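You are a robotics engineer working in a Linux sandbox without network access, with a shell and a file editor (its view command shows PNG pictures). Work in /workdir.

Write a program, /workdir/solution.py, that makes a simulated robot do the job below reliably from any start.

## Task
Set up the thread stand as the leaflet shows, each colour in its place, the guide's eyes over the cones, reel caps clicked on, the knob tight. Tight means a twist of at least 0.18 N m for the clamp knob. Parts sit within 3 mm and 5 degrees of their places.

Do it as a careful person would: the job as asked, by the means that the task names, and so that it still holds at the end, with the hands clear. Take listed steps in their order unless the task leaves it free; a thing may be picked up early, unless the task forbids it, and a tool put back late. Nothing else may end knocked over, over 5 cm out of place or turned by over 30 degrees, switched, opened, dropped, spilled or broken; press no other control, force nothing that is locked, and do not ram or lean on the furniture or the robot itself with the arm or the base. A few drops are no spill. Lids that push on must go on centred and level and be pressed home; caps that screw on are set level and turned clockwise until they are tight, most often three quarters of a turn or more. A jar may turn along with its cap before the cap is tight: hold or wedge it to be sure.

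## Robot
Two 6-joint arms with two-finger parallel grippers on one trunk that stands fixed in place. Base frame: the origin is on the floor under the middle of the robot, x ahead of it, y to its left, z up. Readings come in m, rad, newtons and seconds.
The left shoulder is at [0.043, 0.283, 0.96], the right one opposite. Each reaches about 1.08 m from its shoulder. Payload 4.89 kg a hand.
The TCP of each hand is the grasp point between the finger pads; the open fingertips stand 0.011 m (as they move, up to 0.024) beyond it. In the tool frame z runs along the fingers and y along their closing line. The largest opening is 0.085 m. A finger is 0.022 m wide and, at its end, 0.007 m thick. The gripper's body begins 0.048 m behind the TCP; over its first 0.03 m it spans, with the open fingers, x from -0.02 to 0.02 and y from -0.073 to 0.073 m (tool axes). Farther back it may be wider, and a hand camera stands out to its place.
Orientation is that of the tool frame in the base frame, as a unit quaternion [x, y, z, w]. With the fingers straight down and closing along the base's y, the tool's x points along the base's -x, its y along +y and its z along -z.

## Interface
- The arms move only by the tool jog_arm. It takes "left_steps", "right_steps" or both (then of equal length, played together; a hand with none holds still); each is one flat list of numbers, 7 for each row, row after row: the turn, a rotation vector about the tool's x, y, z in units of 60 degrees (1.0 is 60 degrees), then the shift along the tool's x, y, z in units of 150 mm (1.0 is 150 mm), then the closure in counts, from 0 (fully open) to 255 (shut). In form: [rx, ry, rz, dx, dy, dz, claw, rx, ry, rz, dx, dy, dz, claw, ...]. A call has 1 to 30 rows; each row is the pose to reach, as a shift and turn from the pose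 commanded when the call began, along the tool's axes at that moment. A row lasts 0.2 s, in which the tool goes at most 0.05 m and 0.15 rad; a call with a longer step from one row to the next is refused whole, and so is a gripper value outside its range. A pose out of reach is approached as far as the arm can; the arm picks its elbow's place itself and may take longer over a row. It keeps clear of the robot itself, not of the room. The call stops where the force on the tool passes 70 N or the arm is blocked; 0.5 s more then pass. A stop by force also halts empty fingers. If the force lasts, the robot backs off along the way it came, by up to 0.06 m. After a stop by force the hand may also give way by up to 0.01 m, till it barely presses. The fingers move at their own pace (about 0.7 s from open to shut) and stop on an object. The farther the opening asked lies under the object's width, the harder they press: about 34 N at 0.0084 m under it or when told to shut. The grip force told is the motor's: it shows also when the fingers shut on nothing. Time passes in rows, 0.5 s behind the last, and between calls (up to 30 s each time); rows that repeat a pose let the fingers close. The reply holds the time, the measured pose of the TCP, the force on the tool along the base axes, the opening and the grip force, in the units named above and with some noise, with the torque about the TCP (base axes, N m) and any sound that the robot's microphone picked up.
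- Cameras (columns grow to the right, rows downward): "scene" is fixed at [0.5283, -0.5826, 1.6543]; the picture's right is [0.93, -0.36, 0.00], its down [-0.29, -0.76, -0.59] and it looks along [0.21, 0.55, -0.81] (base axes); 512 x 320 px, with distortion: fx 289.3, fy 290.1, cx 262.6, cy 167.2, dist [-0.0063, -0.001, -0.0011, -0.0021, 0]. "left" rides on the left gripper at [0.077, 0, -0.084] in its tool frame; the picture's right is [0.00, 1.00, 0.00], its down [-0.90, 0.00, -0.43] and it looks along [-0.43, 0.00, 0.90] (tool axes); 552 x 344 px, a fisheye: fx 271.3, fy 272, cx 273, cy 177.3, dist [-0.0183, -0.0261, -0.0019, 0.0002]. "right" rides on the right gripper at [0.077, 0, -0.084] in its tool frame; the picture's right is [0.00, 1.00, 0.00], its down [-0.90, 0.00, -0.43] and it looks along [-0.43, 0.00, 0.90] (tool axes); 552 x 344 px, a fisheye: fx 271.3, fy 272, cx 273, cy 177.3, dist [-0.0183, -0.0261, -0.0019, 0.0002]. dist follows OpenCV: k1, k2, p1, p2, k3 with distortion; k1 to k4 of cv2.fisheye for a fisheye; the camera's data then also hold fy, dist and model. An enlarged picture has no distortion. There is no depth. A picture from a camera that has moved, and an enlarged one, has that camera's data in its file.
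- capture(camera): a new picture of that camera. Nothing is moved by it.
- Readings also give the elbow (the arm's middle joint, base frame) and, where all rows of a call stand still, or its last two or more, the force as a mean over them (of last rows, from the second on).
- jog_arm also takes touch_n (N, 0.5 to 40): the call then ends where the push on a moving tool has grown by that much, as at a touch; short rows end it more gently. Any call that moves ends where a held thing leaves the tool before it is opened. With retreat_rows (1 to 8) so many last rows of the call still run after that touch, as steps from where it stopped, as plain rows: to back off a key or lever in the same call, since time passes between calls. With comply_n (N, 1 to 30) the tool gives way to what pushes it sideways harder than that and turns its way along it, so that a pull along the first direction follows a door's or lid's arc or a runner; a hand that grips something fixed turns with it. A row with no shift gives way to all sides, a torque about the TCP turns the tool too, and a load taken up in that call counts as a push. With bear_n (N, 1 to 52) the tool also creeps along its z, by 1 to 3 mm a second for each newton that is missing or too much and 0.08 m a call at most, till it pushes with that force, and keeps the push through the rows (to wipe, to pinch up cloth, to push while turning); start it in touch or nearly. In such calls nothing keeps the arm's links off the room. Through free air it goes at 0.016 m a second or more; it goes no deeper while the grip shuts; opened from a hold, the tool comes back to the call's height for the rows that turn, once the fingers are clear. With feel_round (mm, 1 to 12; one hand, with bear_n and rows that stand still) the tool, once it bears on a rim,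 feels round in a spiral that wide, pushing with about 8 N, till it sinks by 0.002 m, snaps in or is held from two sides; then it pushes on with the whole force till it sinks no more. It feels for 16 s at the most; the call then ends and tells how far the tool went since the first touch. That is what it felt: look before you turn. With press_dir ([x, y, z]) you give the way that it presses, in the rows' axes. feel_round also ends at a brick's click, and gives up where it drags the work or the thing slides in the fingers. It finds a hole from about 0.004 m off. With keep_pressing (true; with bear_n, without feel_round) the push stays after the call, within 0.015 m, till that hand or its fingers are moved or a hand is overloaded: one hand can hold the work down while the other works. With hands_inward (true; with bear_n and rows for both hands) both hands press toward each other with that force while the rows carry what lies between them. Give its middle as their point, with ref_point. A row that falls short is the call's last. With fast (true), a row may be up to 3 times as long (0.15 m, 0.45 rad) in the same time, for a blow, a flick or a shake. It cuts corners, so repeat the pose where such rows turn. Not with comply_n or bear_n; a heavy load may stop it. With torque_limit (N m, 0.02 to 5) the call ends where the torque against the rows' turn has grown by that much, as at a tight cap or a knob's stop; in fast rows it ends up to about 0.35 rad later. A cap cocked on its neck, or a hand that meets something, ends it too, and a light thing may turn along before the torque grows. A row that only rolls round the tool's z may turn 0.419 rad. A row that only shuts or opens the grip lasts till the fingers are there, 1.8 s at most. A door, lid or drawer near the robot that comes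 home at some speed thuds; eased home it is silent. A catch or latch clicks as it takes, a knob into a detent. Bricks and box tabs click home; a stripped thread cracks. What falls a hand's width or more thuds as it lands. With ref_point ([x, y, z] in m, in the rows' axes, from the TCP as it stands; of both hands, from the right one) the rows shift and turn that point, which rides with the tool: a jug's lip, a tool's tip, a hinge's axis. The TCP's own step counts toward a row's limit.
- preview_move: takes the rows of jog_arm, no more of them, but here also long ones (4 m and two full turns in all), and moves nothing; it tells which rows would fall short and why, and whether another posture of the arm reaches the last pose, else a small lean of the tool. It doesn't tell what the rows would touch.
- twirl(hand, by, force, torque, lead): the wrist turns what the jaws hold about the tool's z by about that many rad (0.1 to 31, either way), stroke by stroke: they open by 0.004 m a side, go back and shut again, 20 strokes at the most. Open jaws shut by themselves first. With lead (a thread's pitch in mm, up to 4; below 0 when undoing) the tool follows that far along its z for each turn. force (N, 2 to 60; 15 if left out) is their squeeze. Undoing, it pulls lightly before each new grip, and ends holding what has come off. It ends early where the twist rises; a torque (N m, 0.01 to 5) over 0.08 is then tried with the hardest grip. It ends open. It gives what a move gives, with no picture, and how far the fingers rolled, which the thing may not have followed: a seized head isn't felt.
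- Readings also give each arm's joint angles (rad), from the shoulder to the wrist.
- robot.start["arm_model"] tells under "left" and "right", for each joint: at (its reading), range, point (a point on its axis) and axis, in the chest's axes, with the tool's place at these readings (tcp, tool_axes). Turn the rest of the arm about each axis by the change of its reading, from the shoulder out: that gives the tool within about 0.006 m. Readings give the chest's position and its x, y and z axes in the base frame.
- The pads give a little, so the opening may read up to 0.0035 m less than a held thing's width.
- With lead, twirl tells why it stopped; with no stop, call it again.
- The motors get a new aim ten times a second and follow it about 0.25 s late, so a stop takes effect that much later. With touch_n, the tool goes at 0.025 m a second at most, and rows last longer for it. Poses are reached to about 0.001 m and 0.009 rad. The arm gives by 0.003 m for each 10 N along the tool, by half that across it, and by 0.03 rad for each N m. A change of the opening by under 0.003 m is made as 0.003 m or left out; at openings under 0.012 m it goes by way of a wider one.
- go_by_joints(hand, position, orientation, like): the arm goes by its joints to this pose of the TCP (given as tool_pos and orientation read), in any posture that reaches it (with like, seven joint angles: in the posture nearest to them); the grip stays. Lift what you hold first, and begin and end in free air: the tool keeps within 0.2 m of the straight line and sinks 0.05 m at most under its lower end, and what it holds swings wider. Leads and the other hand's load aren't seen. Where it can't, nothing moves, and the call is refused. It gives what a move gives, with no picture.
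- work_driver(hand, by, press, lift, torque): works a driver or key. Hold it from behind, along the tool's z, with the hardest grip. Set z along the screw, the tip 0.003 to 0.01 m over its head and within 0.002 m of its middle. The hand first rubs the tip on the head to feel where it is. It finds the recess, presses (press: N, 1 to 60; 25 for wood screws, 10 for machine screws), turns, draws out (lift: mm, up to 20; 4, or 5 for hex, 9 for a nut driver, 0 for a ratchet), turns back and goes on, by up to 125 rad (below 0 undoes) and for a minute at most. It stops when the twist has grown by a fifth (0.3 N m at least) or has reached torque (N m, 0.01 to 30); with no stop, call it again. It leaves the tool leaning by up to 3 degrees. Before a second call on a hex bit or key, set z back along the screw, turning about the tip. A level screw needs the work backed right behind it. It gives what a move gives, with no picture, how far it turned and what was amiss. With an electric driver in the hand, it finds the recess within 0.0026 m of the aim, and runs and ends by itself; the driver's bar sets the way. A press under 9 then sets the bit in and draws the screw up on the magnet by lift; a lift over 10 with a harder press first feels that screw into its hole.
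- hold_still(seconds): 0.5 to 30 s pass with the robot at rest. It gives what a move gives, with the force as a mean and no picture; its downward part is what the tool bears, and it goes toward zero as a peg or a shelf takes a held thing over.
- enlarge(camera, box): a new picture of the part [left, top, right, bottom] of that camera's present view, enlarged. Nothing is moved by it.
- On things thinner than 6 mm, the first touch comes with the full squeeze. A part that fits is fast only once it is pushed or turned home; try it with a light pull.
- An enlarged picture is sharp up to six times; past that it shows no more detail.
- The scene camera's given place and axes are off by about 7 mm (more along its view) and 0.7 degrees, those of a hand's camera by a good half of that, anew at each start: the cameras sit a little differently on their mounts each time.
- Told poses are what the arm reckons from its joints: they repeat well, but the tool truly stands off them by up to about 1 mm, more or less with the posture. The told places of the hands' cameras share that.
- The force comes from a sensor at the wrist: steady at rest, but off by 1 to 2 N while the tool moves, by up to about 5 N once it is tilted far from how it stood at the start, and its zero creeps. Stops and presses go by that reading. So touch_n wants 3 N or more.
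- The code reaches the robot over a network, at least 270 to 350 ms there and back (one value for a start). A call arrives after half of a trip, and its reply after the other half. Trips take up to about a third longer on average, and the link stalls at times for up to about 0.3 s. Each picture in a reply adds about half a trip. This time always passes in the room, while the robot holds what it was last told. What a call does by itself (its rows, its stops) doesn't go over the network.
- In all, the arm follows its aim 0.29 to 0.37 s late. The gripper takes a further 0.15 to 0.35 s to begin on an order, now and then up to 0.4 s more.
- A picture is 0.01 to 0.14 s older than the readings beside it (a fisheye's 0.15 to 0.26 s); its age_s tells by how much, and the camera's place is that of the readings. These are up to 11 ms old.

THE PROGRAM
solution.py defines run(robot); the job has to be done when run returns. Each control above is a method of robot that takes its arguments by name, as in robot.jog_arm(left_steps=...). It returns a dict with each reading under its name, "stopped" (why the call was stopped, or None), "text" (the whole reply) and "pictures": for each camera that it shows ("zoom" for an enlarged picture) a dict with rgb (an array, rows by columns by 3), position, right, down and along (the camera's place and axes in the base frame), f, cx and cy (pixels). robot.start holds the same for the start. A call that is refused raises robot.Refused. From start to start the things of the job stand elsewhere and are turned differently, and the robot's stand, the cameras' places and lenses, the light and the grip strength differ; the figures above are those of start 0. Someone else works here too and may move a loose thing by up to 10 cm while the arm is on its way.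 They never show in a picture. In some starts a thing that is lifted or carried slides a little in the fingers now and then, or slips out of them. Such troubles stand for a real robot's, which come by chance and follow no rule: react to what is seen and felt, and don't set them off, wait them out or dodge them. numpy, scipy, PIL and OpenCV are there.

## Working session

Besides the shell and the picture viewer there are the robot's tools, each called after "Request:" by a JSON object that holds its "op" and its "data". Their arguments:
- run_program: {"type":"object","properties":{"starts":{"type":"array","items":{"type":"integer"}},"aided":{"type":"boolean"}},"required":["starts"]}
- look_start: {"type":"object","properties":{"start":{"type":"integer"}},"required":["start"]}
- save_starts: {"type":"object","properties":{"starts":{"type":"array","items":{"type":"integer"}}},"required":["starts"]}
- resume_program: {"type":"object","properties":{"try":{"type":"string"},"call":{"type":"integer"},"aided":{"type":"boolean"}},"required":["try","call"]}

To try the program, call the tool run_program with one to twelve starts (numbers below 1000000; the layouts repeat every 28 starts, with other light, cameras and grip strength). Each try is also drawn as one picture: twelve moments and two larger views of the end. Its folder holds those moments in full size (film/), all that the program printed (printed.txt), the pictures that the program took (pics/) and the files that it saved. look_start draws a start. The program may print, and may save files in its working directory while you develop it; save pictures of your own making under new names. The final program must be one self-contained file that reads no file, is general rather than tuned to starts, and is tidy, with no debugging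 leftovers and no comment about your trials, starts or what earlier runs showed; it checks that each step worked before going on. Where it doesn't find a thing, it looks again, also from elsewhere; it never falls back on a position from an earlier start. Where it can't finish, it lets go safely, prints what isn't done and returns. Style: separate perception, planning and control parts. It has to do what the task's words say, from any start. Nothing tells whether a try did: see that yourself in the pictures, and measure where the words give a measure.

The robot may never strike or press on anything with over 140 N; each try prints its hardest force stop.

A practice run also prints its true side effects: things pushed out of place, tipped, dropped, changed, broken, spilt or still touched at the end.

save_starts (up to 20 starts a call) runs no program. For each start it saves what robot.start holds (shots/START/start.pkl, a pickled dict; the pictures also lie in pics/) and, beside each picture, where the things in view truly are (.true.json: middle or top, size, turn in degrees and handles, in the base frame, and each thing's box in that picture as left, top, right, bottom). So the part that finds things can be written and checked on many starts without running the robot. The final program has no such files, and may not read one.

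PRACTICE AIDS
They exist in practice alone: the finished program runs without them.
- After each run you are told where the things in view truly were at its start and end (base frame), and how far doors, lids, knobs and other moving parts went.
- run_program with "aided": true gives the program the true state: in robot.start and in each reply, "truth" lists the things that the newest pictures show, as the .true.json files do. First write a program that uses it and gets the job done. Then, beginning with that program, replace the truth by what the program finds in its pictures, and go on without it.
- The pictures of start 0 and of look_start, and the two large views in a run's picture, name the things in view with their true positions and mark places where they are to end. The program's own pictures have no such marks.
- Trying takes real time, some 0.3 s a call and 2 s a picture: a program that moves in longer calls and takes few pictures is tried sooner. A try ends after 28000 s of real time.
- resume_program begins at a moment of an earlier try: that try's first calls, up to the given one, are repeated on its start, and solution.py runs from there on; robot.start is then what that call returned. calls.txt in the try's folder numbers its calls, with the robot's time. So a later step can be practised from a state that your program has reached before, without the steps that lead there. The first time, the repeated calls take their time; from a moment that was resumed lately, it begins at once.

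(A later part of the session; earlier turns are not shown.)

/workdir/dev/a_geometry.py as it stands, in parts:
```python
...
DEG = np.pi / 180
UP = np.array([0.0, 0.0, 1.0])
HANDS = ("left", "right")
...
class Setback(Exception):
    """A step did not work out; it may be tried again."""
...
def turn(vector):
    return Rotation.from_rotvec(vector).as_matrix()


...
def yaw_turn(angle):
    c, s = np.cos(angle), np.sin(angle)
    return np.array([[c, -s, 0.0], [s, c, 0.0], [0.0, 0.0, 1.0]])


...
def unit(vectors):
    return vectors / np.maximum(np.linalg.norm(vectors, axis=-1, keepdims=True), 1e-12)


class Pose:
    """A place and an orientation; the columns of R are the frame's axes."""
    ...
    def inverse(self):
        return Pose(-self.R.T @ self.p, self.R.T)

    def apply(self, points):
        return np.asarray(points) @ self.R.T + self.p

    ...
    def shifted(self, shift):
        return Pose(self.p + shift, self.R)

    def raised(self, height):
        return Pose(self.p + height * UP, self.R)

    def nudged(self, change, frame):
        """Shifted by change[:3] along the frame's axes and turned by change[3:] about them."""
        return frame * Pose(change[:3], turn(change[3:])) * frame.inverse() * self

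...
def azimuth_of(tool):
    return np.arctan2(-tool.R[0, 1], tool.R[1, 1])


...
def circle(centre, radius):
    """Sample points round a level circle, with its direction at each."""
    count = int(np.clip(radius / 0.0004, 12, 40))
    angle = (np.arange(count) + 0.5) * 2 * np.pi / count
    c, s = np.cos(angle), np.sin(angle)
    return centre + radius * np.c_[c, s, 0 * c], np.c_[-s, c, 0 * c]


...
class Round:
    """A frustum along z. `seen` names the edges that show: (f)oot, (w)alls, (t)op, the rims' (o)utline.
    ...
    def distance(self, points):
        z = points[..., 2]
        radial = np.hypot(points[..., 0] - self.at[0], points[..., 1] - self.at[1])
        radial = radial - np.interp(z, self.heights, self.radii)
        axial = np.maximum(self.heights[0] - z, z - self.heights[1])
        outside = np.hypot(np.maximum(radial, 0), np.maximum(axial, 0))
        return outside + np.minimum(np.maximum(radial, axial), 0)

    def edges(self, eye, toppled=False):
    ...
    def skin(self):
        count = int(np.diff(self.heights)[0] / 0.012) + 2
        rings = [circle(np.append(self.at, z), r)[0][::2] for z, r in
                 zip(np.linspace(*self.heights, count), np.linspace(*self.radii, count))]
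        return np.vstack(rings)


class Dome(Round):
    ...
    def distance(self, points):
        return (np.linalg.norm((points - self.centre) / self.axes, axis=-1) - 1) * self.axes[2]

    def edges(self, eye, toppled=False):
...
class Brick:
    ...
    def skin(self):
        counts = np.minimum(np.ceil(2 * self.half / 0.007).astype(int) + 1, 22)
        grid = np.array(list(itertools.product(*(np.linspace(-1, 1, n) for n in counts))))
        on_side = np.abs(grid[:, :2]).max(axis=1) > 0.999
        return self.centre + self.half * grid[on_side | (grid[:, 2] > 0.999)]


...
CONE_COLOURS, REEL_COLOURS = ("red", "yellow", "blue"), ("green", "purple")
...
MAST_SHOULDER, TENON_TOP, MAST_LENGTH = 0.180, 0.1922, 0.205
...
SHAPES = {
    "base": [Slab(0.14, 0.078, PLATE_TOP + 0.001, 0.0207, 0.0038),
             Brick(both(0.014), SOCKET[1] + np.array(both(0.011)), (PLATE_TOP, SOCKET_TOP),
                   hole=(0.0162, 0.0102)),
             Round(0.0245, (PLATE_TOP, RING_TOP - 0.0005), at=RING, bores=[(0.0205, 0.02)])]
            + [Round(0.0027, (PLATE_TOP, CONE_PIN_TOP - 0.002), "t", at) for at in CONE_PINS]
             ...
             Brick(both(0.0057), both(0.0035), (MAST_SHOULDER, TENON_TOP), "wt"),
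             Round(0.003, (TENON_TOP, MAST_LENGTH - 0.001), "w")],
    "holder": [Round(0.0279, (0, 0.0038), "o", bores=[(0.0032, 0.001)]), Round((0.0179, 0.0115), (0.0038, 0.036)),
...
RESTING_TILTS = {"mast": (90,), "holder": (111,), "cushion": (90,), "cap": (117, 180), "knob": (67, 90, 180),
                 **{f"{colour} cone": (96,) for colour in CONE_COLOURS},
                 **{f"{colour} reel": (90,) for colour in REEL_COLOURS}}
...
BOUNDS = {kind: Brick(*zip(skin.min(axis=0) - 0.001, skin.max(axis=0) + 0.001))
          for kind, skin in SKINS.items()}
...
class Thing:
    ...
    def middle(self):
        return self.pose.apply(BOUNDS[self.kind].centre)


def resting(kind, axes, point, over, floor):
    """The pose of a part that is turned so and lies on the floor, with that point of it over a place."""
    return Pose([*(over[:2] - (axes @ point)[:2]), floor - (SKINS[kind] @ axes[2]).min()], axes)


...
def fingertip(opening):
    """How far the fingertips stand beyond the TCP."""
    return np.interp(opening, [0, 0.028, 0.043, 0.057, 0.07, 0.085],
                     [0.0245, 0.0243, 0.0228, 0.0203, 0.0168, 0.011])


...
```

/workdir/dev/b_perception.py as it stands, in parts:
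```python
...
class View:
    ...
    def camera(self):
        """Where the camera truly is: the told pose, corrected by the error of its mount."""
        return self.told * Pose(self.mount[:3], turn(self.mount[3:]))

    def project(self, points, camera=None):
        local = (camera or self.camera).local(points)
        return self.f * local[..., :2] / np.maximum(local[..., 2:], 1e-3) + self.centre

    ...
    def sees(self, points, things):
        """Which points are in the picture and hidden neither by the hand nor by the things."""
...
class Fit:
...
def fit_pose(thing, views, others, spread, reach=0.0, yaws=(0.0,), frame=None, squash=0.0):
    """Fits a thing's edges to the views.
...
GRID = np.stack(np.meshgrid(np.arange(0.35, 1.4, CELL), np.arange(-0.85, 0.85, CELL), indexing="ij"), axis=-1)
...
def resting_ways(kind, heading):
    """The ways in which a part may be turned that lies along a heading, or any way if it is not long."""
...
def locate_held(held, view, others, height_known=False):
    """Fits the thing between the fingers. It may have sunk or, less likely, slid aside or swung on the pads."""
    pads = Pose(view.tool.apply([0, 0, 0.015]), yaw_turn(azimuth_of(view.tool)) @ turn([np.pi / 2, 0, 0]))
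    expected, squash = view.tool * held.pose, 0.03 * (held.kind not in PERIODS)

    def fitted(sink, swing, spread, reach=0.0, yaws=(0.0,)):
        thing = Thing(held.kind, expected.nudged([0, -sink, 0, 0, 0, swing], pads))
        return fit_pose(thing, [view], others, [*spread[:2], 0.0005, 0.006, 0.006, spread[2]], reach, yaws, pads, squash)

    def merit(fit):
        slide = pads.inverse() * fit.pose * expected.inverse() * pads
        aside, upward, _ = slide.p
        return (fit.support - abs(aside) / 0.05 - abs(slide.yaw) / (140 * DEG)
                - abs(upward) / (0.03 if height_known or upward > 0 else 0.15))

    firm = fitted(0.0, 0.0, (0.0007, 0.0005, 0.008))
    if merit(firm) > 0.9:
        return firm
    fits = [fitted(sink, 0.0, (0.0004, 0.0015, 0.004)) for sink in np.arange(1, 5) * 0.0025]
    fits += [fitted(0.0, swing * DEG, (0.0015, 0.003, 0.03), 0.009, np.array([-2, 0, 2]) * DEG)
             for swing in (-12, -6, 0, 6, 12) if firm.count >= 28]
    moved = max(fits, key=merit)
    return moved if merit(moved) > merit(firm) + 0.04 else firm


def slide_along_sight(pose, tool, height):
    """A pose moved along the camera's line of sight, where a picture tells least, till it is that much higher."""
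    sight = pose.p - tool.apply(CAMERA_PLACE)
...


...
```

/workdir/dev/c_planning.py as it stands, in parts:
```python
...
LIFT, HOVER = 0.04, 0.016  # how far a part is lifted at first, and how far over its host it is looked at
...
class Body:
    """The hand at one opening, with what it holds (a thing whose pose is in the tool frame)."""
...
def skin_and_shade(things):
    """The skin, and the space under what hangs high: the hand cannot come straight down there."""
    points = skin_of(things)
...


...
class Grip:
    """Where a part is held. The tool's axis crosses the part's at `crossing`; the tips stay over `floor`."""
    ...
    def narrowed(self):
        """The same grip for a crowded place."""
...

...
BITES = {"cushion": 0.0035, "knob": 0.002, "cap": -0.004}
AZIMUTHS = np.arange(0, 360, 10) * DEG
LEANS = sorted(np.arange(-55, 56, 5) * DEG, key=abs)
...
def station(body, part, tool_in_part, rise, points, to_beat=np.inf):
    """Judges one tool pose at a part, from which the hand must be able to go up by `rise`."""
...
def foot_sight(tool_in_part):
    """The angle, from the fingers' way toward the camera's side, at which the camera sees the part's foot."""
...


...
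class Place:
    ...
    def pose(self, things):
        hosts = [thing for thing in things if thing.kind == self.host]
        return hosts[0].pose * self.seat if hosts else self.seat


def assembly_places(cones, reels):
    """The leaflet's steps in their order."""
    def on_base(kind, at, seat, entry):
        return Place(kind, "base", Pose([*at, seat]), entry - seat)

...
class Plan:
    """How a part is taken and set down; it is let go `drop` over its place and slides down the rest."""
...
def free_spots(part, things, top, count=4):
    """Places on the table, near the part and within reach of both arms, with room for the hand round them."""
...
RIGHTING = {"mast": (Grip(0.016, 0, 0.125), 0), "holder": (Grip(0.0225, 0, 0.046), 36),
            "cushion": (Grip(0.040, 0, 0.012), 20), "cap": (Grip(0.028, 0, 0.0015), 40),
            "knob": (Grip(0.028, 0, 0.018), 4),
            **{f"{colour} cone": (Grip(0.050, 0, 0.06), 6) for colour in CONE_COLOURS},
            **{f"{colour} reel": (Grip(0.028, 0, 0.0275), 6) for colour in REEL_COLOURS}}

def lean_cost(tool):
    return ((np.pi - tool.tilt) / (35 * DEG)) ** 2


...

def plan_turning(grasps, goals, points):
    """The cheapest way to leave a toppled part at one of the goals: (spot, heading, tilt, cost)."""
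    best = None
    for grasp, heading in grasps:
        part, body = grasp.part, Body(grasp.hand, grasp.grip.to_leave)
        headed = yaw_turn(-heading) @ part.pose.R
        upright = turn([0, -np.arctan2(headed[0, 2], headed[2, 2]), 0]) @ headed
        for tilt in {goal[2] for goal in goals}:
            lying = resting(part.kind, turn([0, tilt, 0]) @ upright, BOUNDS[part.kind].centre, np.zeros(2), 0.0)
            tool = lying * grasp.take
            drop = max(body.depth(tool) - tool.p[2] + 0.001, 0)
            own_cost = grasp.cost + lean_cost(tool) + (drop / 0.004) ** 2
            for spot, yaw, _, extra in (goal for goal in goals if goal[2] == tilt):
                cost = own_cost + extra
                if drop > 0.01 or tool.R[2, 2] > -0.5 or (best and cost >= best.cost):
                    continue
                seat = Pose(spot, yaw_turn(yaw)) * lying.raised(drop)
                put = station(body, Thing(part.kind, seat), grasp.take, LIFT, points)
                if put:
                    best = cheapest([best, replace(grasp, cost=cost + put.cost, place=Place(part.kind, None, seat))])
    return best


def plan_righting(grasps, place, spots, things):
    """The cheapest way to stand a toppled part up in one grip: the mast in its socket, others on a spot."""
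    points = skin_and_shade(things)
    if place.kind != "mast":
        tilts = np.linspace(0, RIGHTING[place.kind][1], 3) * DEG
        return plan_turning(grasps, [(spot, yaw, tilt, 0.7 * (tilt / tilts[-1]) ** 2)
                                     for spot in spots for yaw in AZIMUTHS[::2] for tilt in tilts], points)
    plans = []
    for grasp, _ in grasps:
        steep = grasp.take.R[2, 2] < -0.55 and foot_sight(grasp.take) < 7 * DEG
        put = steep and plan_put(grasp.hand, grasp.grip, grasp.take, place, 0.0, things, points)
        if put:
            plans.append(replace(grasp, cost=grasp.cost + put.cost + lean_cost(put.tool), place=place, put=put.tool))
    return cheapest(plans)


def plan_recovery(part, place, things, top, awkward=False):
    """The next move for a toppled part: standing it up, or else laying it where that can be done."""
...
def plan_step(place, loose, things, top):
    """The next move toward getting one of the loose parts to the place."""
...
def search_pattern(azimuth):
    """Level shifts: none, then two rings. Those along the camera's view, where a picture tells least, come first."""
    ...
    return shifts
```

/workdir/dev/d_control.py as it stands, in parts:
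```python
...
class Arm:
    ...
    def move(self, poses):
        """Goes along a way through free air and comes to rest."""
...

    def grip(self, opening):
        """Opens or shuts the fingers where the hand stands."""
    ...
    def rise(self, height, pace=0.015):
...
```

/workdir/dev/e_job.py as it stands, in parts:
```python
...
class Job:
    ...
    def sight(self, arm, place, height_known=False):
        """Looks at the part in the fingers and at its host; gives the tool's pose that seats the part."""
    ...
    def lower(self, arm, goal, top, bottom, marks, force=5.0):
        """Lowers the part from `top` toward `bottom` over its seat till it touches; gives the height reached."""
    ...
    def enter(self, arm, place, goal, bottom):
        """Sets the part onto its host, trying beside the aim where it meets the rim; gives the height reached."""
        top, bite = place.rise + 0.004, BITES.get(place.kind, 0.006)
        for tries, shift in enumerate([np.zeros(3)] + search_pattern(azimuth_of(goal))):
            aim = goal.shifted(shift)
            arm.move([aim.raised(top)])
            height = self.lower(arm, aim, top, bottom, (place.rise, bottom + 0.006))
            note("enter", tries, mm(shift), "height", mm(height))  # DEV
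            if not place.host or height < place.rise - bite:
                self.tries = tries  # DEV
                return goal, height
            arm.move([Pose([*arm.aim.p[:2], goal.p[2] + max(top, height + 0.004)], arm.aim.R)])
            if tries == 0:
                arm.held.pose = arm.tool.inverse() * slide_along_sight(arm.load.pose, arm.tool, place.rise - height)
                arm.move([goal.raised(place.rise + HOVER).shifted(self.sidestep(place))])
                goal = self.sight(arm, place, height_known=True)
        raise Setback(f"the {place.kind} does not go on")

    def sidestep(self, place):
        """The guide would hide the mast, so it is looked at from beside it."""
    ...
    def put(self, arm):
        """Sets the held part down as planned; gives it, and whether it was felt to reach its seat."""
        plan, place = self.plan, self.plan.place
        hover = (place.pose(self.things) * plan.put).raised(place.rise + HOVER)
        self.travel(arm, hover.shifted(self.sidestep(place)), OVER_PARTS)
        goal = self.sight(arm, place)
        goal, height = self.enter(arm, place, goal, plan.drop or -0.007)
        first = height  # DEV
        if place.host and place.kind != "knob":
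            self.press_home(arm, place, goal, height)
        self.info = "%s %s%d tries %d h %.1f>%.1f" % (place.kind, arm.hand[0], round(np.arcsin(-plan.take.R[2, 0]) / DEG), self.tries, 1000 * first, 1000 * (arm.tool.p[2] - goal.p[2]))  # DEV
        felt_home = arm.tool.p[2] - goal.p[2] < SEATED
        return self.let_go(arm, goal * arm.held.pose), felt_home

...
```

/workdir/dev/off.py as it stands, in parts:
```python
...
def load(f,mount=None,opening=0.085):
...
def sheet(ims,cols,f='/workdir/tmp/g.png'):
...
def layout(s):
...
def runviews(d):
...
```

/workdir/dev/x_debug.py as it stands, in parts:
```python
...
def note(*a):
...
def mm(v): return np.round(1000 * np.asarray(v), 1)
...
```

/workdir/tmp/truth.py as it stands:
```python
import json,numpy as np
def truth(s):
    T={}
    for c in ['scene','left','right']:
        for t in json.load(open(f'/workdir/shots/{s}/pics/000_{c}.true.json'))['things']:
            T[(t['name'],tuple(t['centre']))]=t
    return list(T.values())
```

View /workdir/tmp/g.png

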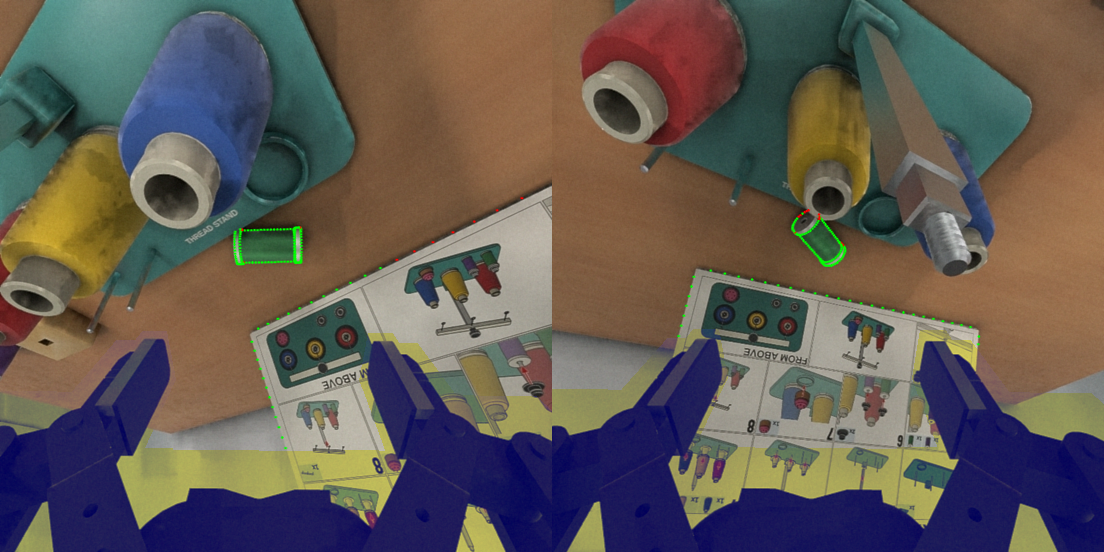

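```bash
cd /workdir && cat > tmp/t41.py <<'E'
# recovery planner on falls near the stand / against things: seed count
exec(open('/workdir/dev/off.py').read())
rng=np.random.default_rng(int(sys.argv[1])); top=np.float32((GRID[...,0]>.57)&(GRID[...,0]<1.28)&(GRID[...,1]>-.63)&(GRID[...,1]<.67))
places=assembly_places(CONE_COLOURS,REEL_COLOURS)
def lean(t): return np.arccos(-t.R[2,2])/DEG
ok=0; N=int(sys.argv[2]); only=[int(a) for a in sys.argv[3:]]
for it in range(N):
    s=rng.integers(28); T=layout(s); n=rng.choice([0,1,2,3,4,5,6,7,8,9,10,11,13]); place=places[n]
    for p in places[:n]:
        t=[t for t in T if t.kind==p.kind and not hasattr(t,'m')][0]; t.pose=p.pose([x for x in T if x is not t]); t.m=1
    part=[t for t in T if t.kind==place.kind and not hasattr(t,'m')][0]; home=part.pose.p; oth=[t for t in T if t is not part]
    def gap(): return min(min(o.distance(part.skin()).min(),part.distance(o.skin()).min()) for o in oth)
    while 1:
        tl=rng.choice(RESTING_TILTS[part.kind]); ways=[w for w in resting_ways(part.kind,rng.uniform(0,7)) if abs(np.arccos(np.clip(w[2,2],-1,1))/DEG-tl)<1]
        at=home+rng.uniform(0,1)*(place.pose(T).p-home)+rng.normal(0,.05,3); W=ways[rng.integers(len(ways))]
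        part.pose=resting(part.kind,W,BOUNDS[part.kind].centre,at,.74)
        if gap()<0: part.pose=part.pose.raised(.0155) if T[0].kind=='base' and T[0].distance(part.skin()*[1,1,0]+[0,0,.747]).max()<0.004 else part.pose
        if gap()<0: continue
        way=np.cross(W[:,2],UP)*rng.choice([-1,1])*.003*(part.pose.p[2]<.79 and abs(W[2,2])<.9 and part.kind!='mast')
        for k in range(int(rng.uniform(0,35))):
            old=part.pose; part.pose=old.shifted(way)
            if gap()<0 or part.skin()[:,2].min()>.745: part.pose=old; break
        if part.skin()[:,0].min()>.57 and abs(part.middle[1])<.6: break
    if only and it not in only: continue
    near=min(oth,key=lambda o:o.distance(part.skin()).min())
    line_=f'{it:2d} L{s:2d} {part.kind:11s} t{part.pose.tilt/DEG:3.0f} at {part.middle[0]:.2f} {part.middle[1]:5.2f} z{(part.skin()[:,2].min()-.74)*1e3:.0f} gap {gap()*1e3:2.0f} {near.kind}:'; t0=time.time(); good=False
    for step in range(5):
        plan=plan_step(place,[t for t in T if not hasattr(t,'m') and t.kind!='base' and (t is part or t.kind!=part.kind)],T,top)
        if not plan: line_+=' NONE'; break
        if plan.part is not part: line_+=' clear '+plan.part.kind; plan.part.pose=plan.place.seat; continue
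        Q=plan.place.pose(T); line_+=f' [{plan.hand[0]} w{plan.grip.width*1e3:.0f} c{plan.cost:.0f} {lean(part.pose*plan.take):.0f}>{lean(Q*plan.put):.0f} t{Q.tilt/DEG:.0f}]'
        if Q.tilt<45*DEG: good=True; break
        part.pose=Q
    ok+=good
    if not good or only or time.time()-t0>40: print(line_,'%.0fs'%(time.time()-t0),flush=True)
print('solved',ok,'of',N)
E
(timeout 570 python tmp/t41.py 1 40 > tmp/o1.txt 2>&1 &  timeout 570 python tmp/t41.py 2 40 > tmp/o2.txt 2>&1; wait); cat tmp/o1.txt tmp/o2.txt
```

```text
/workdir/tmp/t41.py:5: RuntimeWarning: invalid value encountered in arccos
  def lean(t): return np.arccos(-t.R[2,2])/DEG
 8 L 9 purple reel t 90 at 0.92 -0.01 z0 gap  2 base: NONE 1s
 9 L20 mast        t 90 at 0.94 -0.12 z0 gap 20 base: NONE 1s
32 L 6 holder      t111 at 0.84  0.05 z15 gap  0 base: NONE 1s
solved 37 of 40
/workdir/tmp/t41.py:5: RuntimeWarning: invalid value encountered in arccos
  def lean(t): return np.arccos(-t.R[2,2])/DEG
 4 L13 holder      t111 at 1.05  0.40 z0 gap 89 blue cone: NONE 0s
 7 L17 mast        t 90 at 0.99 -0.13 z0 gap 35 leaflet: NONE 1s
11 L25 yellow cone t 96 at 1.01  0.09 z0 gap  2 leaflet: NONE 1s
13 L26 cap         t180 at 0.78 -0.45 z0 gap 67 knob: [r w28 c7 30>33 t117] [l w28 c4 45>32 t40] 48s
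31 L 3 holder      t111 at 1.03  0.09 z0 gap  2 leaflet: NONE 0s
34 L25 cushion     t 90 at 1.09 -0.42 z0 gap 221 leaflet: NONE 0s
solved 35 of 40
```

```bash
cd /workdir && python - <<'E'
p='dev/c_planning.py'; s=open(p).read()
old=s[s.index("def lean_cost"):s.index("def plan_turning")]
new='''# Further grips for a part that lies awkwardly: across it at other places, and from end to end.
OTHER_GRIPS = {"holder": [Grip(0.056, 0, 0.002)],
               **{f"{colour} cone": [Grip(0.055, 0, 0.03), Grip(0.045, 0, 0.08)] for colour in CONE_COLOURS},
               **{f"{colour} reel": [Grip(0.03, 0, 0.008), Grip(0.03, 0, 0.047)] for colour in REEL_COLOURS}}
LENGTHS = {"holder": 0.05, "cushion": 0.037, "knob": 0.024, **{f"{colour} reel": 0.055 for colour in REEL_COLOURS}}


def lean_cost(tool):
    return ((np.pi - tool.tilt) / (35 * DEG)) ** 2


def toppled_grips(part, heading, awkward):
    """Grips for a toppled part whose top has that heading, each with the line along which the fingers close."""
    grips = [RIGHTING[part.kind][0]] + OTHER_GRIPS.get(part.kind, []) * awkward
    if part.kind == "mast":
        width = 0.010 if abs(part.pose.R[2, 0]) > 0.7 else 0.016
        grips = [Grip(width, 0, grips[0].crossing + shift, cost=abs(shift) / 0.03)
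                 for shift in (0, 0.035, -0.035, -0.07, -0.1)[:5 if awkward else 2]]
    cants = (0, -15, 15, -30, 30) if awkward and part.kind != "mast" else (0,)
    holds = [(replace(grip, cost=grip.cost + abs(cant) / 7), (yaw_turn(heading) @ turn([cant * DEG, 0, 0]))[:, 1])
             for grip, cant in itertools.product(grips, cants)]
    if awkward and part.kind in LENGTHS and part.pose.R[2, 2] > -0.5:
        holds.append((Grip(LENGTHS[part.kind], 0, LENGTHS[part.kind] / 2, cost=2), part.pose.R[:, 2]))
    return holds + [(grip.narrowed(), closing) for grip, closing in holds if awkward]


def toppled_grasps(part, points, awkward):
    """Ways to take a toppled part, cheapest first: plans that lack their end, and the heading of the part's top."""
    axis, floor = part.pose.R[:, 2], part.skin()[:, 2].min() + 0.0012
    headings = AZIMUTHS[::3] if axis[2] < -0.95 else [np.arctan2(axis[1], axis[0])]
    holds = [(heading, *hold) for heading in headings for hold in toppled_grips(part, heading, awkward)]
    grasps = []
    for (heading, grip, closing), hand, side in itertools.product(holds, HANDS, (1, -1)):
        body, point, tip = Body(hand, grip.to_take), part.pose.apply(grip.point), fingertip(grip.width)
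        level = unit(np.cross(side * closing, -UP))
        for lean in LEANS:
            axes = np.column_stack([level, side * closing, np.cross(level, side * closing)]) @ turn([0, lean, 0])
            depth = max(body.depth(Pose(R=axes)), Body(hand, grip.width).depth(Pose(R=axes)))
            deepest = tip - (point[2] - depth - floor) / axes[2, 2]
            for beyond in {min(deepest, past) for past in (0.009, 0.003, -0.001)[:2 + awkward] if deepest > -0.004}:
                tool = Pose(point + (beyond - tip) * axes[:, 2], axes)
                take = station(body, part, part.pose.inverse() * tool, LIFT / (1 + awkward), points)
                if take:
                    cost = grip.cost + take.cost + lean_cost(tool) + (0.009 - beyond) / 0.008
                    grasps.append((Plan(cost, part, None, hand, grip, take.tool, take.tool, 0.0), heading))
    return sorted(grasps, key=lambda pair: pair[0].cost)[:60 if awkward else None]


'''
s=s.replace(old,new); open(p,'w').write(s)
E
sed -i 's/np.arccos(-t.R\[2,2\])/np.arccos(min(-t.R[2,2],1))/' tmp/t41.py
(timeout 570 python tmp/t41.py 1 40 8 9 32 > tmp/o1.txt 2>&1 &  timeout 570 python tmp/t41.py 2 40 4 7 11 31 34 > tmp/o2.txt 2>&1; wait); cat tmp/o1.txt tmp/o2.txt
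cat > tmp/t42.py <<'E'
exec(open('/workdir/dev/off.py').read())
top=np.float32((GRID[...,0]>.57)&(GRID[...,0]<1.28)&(GRID[...,1]>-.63)&(GRID[...,1]<.67))
V=runviews('/workdir/runs/020_start103'); T=V[-1].things; reel=[t for t in T if t.kind=='green reel'][0]
t0=time.time(); p=plan_recovery(reel,assembly_places(CONE_COLOURS,REEL_COLOURS)[7],T,top)
print(p and (p.hand,p.cost,p.grip,(reel.pose*p.take).R[:,2],p.place.seat.p),time.time()-t0)
E
python tmp/t42.py
```

```text
 8 L 9 purple reel t 90 at 0.92 -0.01 z0 gap  2 base: [r w30 c12 47>47 t90] [r w28 c3 35>52 t3] 9s
 9 L20 mast        t 90 at 0.94 -0.12 z0 gap 20 base: NONE 2s
32 L 6 holder      t111 at 0.84  0.05 z15 gap  0 base: [l w56 c10 15>15 t111] [r w22 c4 25>50 t36] 5s
solved 2 of 40
 4 L13 holder      t111 at 1.05  0.40 z0 gap 89 blue cone: [l w56 c6 20>20 t111] [r w22 c4 30>45 t36] 6s
 7 L17 mast        t 90 at 0.99 -0.13 z0 gap 35 leaflet: NONE 1s
11 L25 yellow cone t 96 at 1.01  0.09 z0 gap  2 leaflet: [l w55 c9 30>30 t96] [l w50 c4 45>48 t3] 6s
31 L 3 holder      t111 at 1.03  0.09 z0 gap  2 leaflet: [l w50 c9 40>40 t111] [r w22 c4 30>45 t36] 4s
34 L25 cushion     t 90 at 1.09 -0.42 z0 gap 221 leaflet: [r w37 c7 35>35 t90] [l w40 c3 35>35 t20] 5s
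solved 4 of 40
('left', np.float64(10.304532124223996), Grip(width=0.055, floor=0, crossing=0.0275, azimuths=None, offset=0.0, cost=2, spare=0.016), array([ 0.2709, -0.2088, -0.9397]), array([ 0.7133, -0.0649,  0.7549])) 6.589816093444824
```

```bash
cd /workdir && python - <<'E'
p='dev/c_planning.py'; s=open(p).read()
s=s.replace('''cants = (0, -15, 15, -30, 30) if awkward and part.kind != "mast" else (0,)''','''cants = (0, -15, 15, -30, 30) if awkward else (0,)''')
s=s.replace('''        steep = grasp.take.R[2, 2] < -0.55 and foot_sight(grasp.take) < 7 * DEG
        put = steep and plan_put''','''        square = np.abs(grasp.take.R[:, 1]).max() > 0.99
        steep = grasp.take.R[2, 2] < -0.55 and foot_sight(grasp.take) < 7 * DEG
        put = square and steep and plan_put''')
open(p,'w').write(s)
E
cat >> tmp/t41.py <<'E'
if only:
    pickle.dump(([(t.kind,t.pose.p,t.pose.R) for t in LAST[0]],LAST[1]),open('/workdir/tmp/last%s.pkl'%sys.argv[1],'wb'))
E
sed -i 's/^    near=min(oth/    LAST=([Thing(t.kind,t.pose) for t in T],n); near=min(oth/' tmp/t41.py
(timeout 570 python tmp/t41.py 1 40 9 > tmp/o1.txt 2>&1 &  timeout 570 python tmp/t41.py 2 40 7 > tmp/o2.txt 2>&1; wait); cat tmp/o1.txt tmp/o2.txt
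python - <<'E'
exec(open('/workdir/dev/off.py').read())
top=np.float32((GRID[...,0]>.57)&(GRID[...,0]<1.28)&(GRID[...,1]>-.63)&(GRID[...,1]<.67))
for k in (1,2):
    L,n=pickle.load(open(f'/workdir/tmp/last{k}.pkl','rb')); T=[Thing(a,Pose(p,R)) for a,p,R in L]; m=[t for t in T if t.kind=='mast'][0]; oth=[t for t in T if t is not m]
    pts=skin_and_shade(oth); G=toppled_grasps(m,pts,True); spots=[s.seat.p for s in free_spots(m,T,top)]
    print(m.pose.R[:,2],len(toppled_grasps(m,pts,False)),len(G),np.round(spots,2).tolist())
    place=assembly_places(CONE_COLOURS,REEL_COLOURS)[0]
    for spot in spots:
        o=''
        for yaw in AZIMUTHS[::4]:
            f=plan_turning(G,[(spot,yaw,np.pi/2,0.)],pts)
            o+='.' if not f else ('+' if plan_righting(toppled_grasps(Thing('mast',f.place.seat),pts,False),place,[spot],oth) else '-')
        print(o)
E
```

```text
 9 L20 mast        t 90 at 0.94 -0.12 z0 gap 20 base: [r w10 c10 21>29 t100] [r w10 c4 45>55 t0] 7s
solved 1 of 40
 7 L17 mast        t 90 at 0.99 -0.13 z0 gap 35 leaflet: [r w16 c11 16>21 t100] [r w16 c5 50>50 t0] 5s
solved 1 of 40
[ 0.2951 -0.9555  0.    ] 0 60 [[1.11, -0.39, 0.74], [1.09, 0.47, 0.74]]
.........
.-......-
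[-0.1837  0.983   0.    ] 0 60 [[1.05, -0.31, 0.74], [1.09, -0.39, 0.74], [1.11, 0.37, 0.74], [1.11, 0.46, 0.74]]
---......
.-.......
.........
.........
```

```bash
cd /workdir && python - <<'E'
exec(open('/workdir/dev/off.py').read())
ims=[]
for d,i,sink in (('020_start103',7,.0265),('020_start103',13,0.0055),('020_start100',7,0),('019_start73',11,0)):
    V=runviews('/workdir/runs/'+d); v=V[i] if V[i].held else [w for w in V if w.held and w.held.kind=='mast'][0]
    t=Thing('mast',(v.tool*v.held.pose).raised(-sink))
    c=v.project(t.pose.apply([0,0,0.185])); h=70; S=400/(2*h)
    M=np.array([[S,0,-S*(c[0]-h)],[0,S,-S*(c[1]-h)]])
    im=cv2.warpAffine((v.rgb[:,:,::-1]**0.6*255).astype(np.uint8),M,(400,400),flags=cv2.INTER_CUBIC)
    P,D=t.edges(v.camera.p); W=t.pose.apply(P); seen=v.sees(W,[t])
    for u,o in zip(v.project(W),seen): cv2.circle(im,tuple(np.round((M@np.r_[u,1])*8).astype(int)),10,(0,255,0) if o else (0,0,255),-1,cv2.LINE_AA,3)
    ims.append(im)
sheet(ims,4)
E
```

```text
(no output)
```

View /workdir/tmp/g.png

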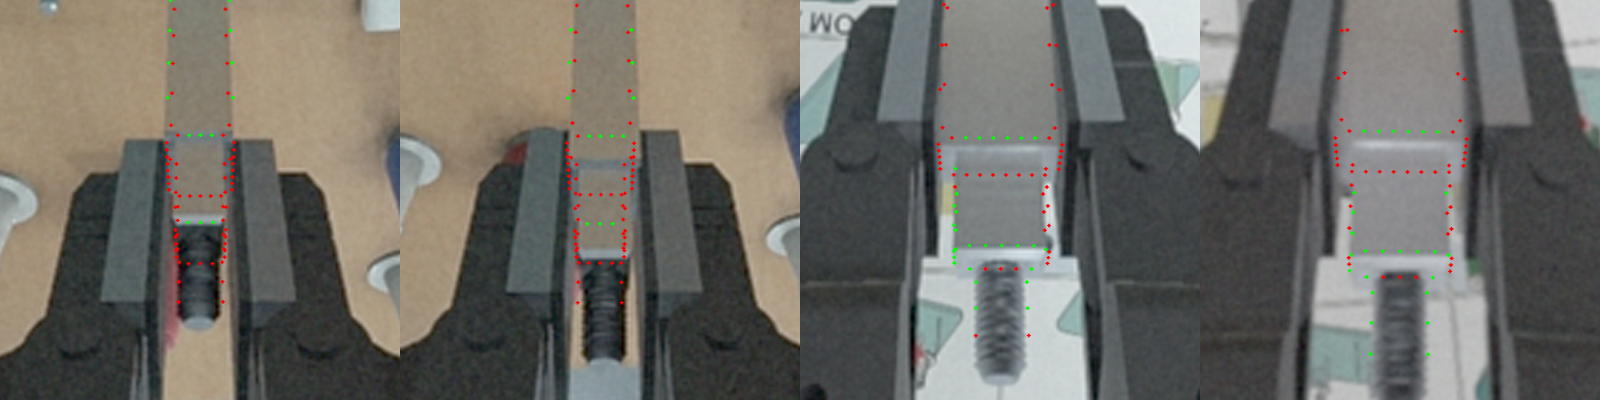

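```bash
cd /workdir && cat > tmp/t43.py <<'E'
exec(open('/workdir/dev/off.py').read())
S=[]
for d in sorted(glob.glob('/workdir/runs/019_*')+glob.glob('/workdir/runs/020_*')):
    for i,v in enumerate(runviews(d)[:16]):
        if v.held and v.held.kind=='mast' and not (d.endswith('103') and i!=7): S.append((d[-7:],i,v))
base=SHAPES['mast'][:3]
for r,z in ((0,0),(0.002,0.2045),(0.002,0.2055),(0.0023,0.205),(0.002,0.2065)):
    SHAPES['mast']=base+([Round(r,(z-0.0005,z),'t')] if r else [])
    print(r,z,end=': ')
    for d,i,v in S:
        pads=Pose(v.tool.apply([0,0,0.015]),yaw_turn(azimuth_of(v.tool))@turn([np.pi/2,0,0])); ex=v.tool*v.held.pose
        F=[fit_pose(Thing('mast',ex.nudged([0,-s,0,0,0,0],pads)),[v],v.things,[.0004,.0015,.0005,.006,.006,.004],0,(0.,),pads,0) for s in np.arange(0,0.033,0.0025)]
        true=0.027 if d.endswith('103') else 0
        near=[f for f in F if abs(ex.p[2]-f.pose.p[2]-true)<0.002]; far=[f for f in F if abs(ex.p[2]-f.pose.p[2]-true)>0.004]
        a=max(near,key=lambda f:f.support); b=max(far,key=lambda f:f.support)
        print('%s%.2f(%.1f)/%.2f'%('*'*(true>0),a.support,1000*(ex.p[2]-a.pose.p[2]),b.support),end=' ')
    print()
E
python tmp/t43.py
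```

```text
0 0: 0.87(-0.9)/0.79 0.84(-0.5)/0.79 0.94(0.0)/0.90 0.80(-1.2)/0.79 0.94(-0.3)/0.78 0.92(-0.2)/0.91 0.91(-0.9)/0.78 *0.90(26.5)/0.86 0.85(-0.1)/0.74 0.91(0.5)/0.88 0.94(-0.9)/0.80 0.94(-0.7)/0.79 
0.002 0.2045: 0.88(-1.0)/0.82 0.85(-0.8)/0.77 0.94(0.0)/0.85 0.82(-1.4)/0.80 0.94(-0.3)/0.73 0.92(-0.4)/0.85 0.91(-0.9)/0.80 *0.87(26.9)/0.75 0.85(-0.1)/0.75 0.82(-0.3)/0.88 0.94(-0.9)/0.80 0.94(-0.7)/0.80 
0.002 0.2055: 0.87(-0.9)/0.77 0.84(-0.5)/0.76 0.94(0.0)/0.87 0.80(-1.2)/0.78 0.94(-0.3)/0.74 0.92(-0.4)/0.88 0.91(-0.9)/0.76 *0.92(27.9)/0.75 0.85(-0.1)/0.74 0.90(0.7)/0.81 0.94(-0.9)/0.79 0.94(-0.7)/0.76 
0.0023 0.205: 0.87(-0.9)/0.80 0.88(-0.4)/0.74 0.94(0.0)/0.88 0.80(-1.0)/0.78 0.94(-0.3)/0.75 0.92(-0.4)/0.88 0.91(-0.9)/0.80 *0.92(27.4)/0.74 0.85(-0.1)/0.75 0.85(0.2)/0.87 0.94(-0.9)/0.80 0.94(-0.7)/0.80 
0.002 0.2065: 0.87(-0.9)/0.77 0.84(-0.5)/0.73 0.94(0.0)/0.87 0.80(-1.2)/0.75 0.94(-0.3)/0.69 0.92(-0.4)/0.84 0.91(-0.9)/0.77 *0.82(28.9)/0.75 0.85(-0.1)/0.72 0.85(-0.6)/0.83 0.94(-0.9)/0.78 0.94(-0.7)/0.76 
```

```bash
cd /workdir && python - <<'E'
p='dev/a_geometry.py'; s=open(p).read()
s=s.replace('''Round(0.003, (TENON_TOP, MAST_LENGTH - 0.001), "w")],''','''Round(0.003, (TENON_TOP, MAST_LENGTH - 0.001), "w"), Round(0.002, (MAST_LENGTH, 0.2055), "t")],''')
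open(p,'w').write(s)
p='dev/b_perception.py'; s=open(p).read()
s=s.replace('''        return (fit.support - abs(aside) / 0.05 - abs(slide.yaw) / (140 * DEG)
                - abs(upward) / (0.03 if height_known or upward > 0 else 0.15))
''','''        return (fit.support - abs(aside) / 0.05 - abs(slide.yaw) / (140 * DEG)
                - (abs(upward) / 0.03 if height_known or upward > 0 else min(-upward / 0.15, 0.07)))
''')
s=s.replace('''    fits = [fitted(sink, 0.0, (0.0004, 0.0015, 0.004)) for sink in np.arange(1, 5) * 0.0025]
''','''    in_the_fingers = Thing(held.kind, expected).skin()[:, 2].max() - pads.p[2] + 0.011
    fits = [fitted(sink, 0.0, (0.0004, 0.0015, 0.004))
            for sink in np.arange(0.0025, np.clip(in_the_fingers, 0.011, 0.034), 0.0025)]
''')
open(p,'w').write(s)
p='dev/c_planning.py'; s=open(p).read()
s=s.replace('''        return hosts[0].pose * self.seat if hosts else self.seat
''','''        return hosts[0].pose * self.seat if hosts else self.seat

    @property
    def hover(self):
        """How high over its seat a part arrives; the mast can sink far in the fingers on its way."""
        return self.rise + HOVER + 0.02 * (self.kind == "mast")
''')
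open(p,'w').write(s)
p='dev/e_job.py'; s=open(p).read()
old=s[s.index("        top, bite = place.rise + 0.004"):s.index('        raise Setback(f"the {place.kind} does not go on")')]
new='''        for tries, shift in enumerate([np.zeros(3)] + search_pattern(azimuth_of(goal))):
            aim, top = goal.shifted(shift), max(place.rise + 0.004, arm.aim.p[2] - goal.p[2])
            arm.move([aim.raised(top)])
            height = self.lower(arm, aim, top, bottom, (place.rise, bottom + 0.006))
            note("enter", tries, mm(shift), "height", mm(height))  # DEV
            if not place.host or height < place.rise - BITES.get(place.kind, 0.006):
                self.tries = tries  # DEV
                return goal, height
            if tries == 0:
                arm.held.pose = arm.tool.inverse() * slide_along_sight(arm.load.pose, arm.tool, place.rise - height)
            arm.rise(0.004 if tries else HOVER)
            if tries == 0:
                arm.move([arm.aim.shifted(self.sidestep(place))])
                goal = self.sight(arm, place, height_known=True)
'''
s=s.replace(old,new)
s=s.replace("hover = (place.pose(self.things) * plan.put).raised(place.rise + HOVER)","hover = (place.pose(self.things) * plan.put).raised(place.hover)")
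open(p,'w').write(s)
E
grep -n "def enter" -A22 dev/e_job.py; cat tmp/t26.py | head -30
```

```text
275:    def enter(self, arm, place, goal, bottom):
276-        """Sets the part onto its host, trying beside the aim where it meets the rim; gives the height reached."""
277-        for tries, shift in enumerate([np.zeros(3)] + search_pattern(azimuth_of(goal))):
278-            aim, top = goal.shifted(shift), max(place.rise + 0.004, arm.aim.p[2] - goal.p[2])
279-            arm.move([aim.raised(top)])
280-            height = self.lower(arm, aim, top, bottom, (place.rise, bottom + 0.006))
281-            note("enter", tries, mm(shift), "height", mm(height))  # DEV
282-            if not place.host or height < place.rise - BITES.get(place.kind, 0.006):
283-                self.tries = tries  # DEV
284-                return goal, height
285-            if tries == 0:
286-                arm.held.pose = arm.tool.inverse() * slide_along_sight(arm.load.pose, arm.tool, place.rise - height)
287-            arm.rise(0.004 if tries else HOVER)
288-            if tries == 0:
289-                arm.move([arm.aim.shifted(self.sidestep(place))])
290-                goal = self.sight(arm, place, height_known=True)
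291-        raise Setback(f"the {place.kind} does not go on")
292-
293-    def sidestep(self, place):
294-        """The guide would hide the mast, so it is looked at from beside it."""
295-        return -0.035 * self.one("base").pose.R[:, 1] * (place.host == "mast")
296-
297-    def press_home(self, arm, place, goal, height):
# held fits with simulated slides
exec(open('/workdir/dev/off.py').read())
if len(sys.argv)>1: exec(open(sys.argv[1]).read())
from collections import defaultdict
R=defaultdict(lambda:defaultdict(list))
CASES={'none':(0,0,0),'d3':(0,3,0),'d7':(0,7,0),'x+3':(3,0,0),'x-3':(-3,1,0),'s+6':(0,2,6),'s-6':(0,2,-6)}
for d in sorted(glob.glob('/workdir/runs/01[57]_start*')):
    V=runviews(d)
    for i,view in enumerate(V):
        if not view.held or (i and V[i-1].held) or (d.endswith('37') and i==70): continue
        pads = Pose(view.tool.apply([0, 0, 0.015]), yaw_turn(azimuth_of(view.tool)) @ turn([np.pi / 2, 0, 0]))
        true=view.tool*view.held.pose
        for name,(x,dn,sw) in CASES.items():
            prior=true.nudged([-x/1e3,dn/1e3,0,0,0,-sw*DEG],pads)
            f=locate_held(Thing(view.held.kind,view.tool.inverse()*prior),view,view.things)
            P=f.pose if f.support>.45 else prior
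            e=1e3*pads.R.T@(P.p-true.p); R[view.held.kind.split()[-1]][name].append((abs(e[0]),abs(e[1]),abs(turn_vector(pads.R.T@P.R@true.R.T@pads.R)[2])/DEG))
for k in R:
    print('%-8s'%k,' | '.join('%s %.1f/%.1f z%.1f a%.1f'%(n,np.median(np.array(v)[:,0]),np.array(v)[:,0].max(),np.array(v)[:,1].max(),np.array(v)[:,2].max()) for n,v in R[k].items()))
```

```bash
cd /workdir; ls; ls dev tmp runs | head -150; wc -l dev/*.py; cat dev/build.sh
```

```text
__pycache__
dev
pics
runs
shots
solution.py
start0
tmp
dev:
a_geometry.py
b_perception.py
build.sh
bundle.py
c_planning.py
d_control.py
e_job.py
off.py
x_debug.py
x_exp1.py
x_exp2.py
x_exp3.py
x_exp4.py

runs:
002_start1
004_start0
005_start0
006_start0
007_start0
008_start0
009_start0
010_start1
010_start2
010_start3
010_start8
011_start12
011_start13
011_start15
011_start20
011_start22
011_start27
011_start4
011_start6
011_start7
011_start9
012_start0
012_start2
013_start2
013_start4
013_start7
014_start2
014_start4
015_start29
015_start32
015_start37
016_start0
016_start2
016_start7
017_start33
017_start39
017_start57
018_start3
018_start4
018_start6
019_start61
019_start66
019_start70
019_start73
019_start80
019_start96
020_start100
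020_start103
020_start106
020_start109
020_start113
020_start117

tmp:
b1.py
b2.py
b3.py
b4.py
c1.py
cal1.pkl
cal12.pkl
cal13.pkl
cal15.pkl
cal2.pkl
cal20.pkl
cal22.pkl
cal27.pkl
cal3.pkl
cal4.pkl
cal6.pkl
cal7.pkl
cal8.pkl
cal9.pkl
crop.py
e0left.npy
e_job_old.py
fallen.pkl
g.png
g1.png
g2.png
g3.png
grid.py
ik.py
last1.pkl
last2.pkl
leaflets.pkl
lib0.py
m0.png
m1.png
meas1.py
meas2.py
meas3.py
mont.py
mounts.pkl
o1.txt
o2.txt
par.pkl
par0.pkl
plan.py
reach.py
sum.sh
t1.py
t10.py
t11.py
t12.py
t13.py
t14.py
t15.py
t16.py
t2.py
t20.py
t21.py
t22.py
t23.py
t24.py
t25.py
t26.py
t27.py
t28.py
t29.py
t3.py
t30.py
t31.py
t32.py
t33.py
t4.py
t40.py
t41.py
t42.py
t43.py
t5.py
t6.py
t7.py
t8.py
   389 dev/a_geometry.py
   567 dev/b_perception.py
    94 dev/bundle.py
   581 dev/c_planning.py
   141 dev/d_control.py
   515 dev/e_job.py
    58 dev/off.py
    21 dev/x_debug.py
    30 dev/x_exp1.py
    46 dev/x_exp2.py
    51 dev/x_exp3.py
    34 dev/x_exp4.py
  2527 total
#!/bin/bash
# build.sh [final]: joins the parts into solution.py
cd /workdir/dev
if [ "$1" = final ]; then cat [a-e]_*.py | grep -v '# DEV$' > ../solution.py; else cat [a-e]_*.py x_debug.py $1 > ../solution.py; fi
python -m py_compile ../solution.py && wc -l ../solution.py
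```

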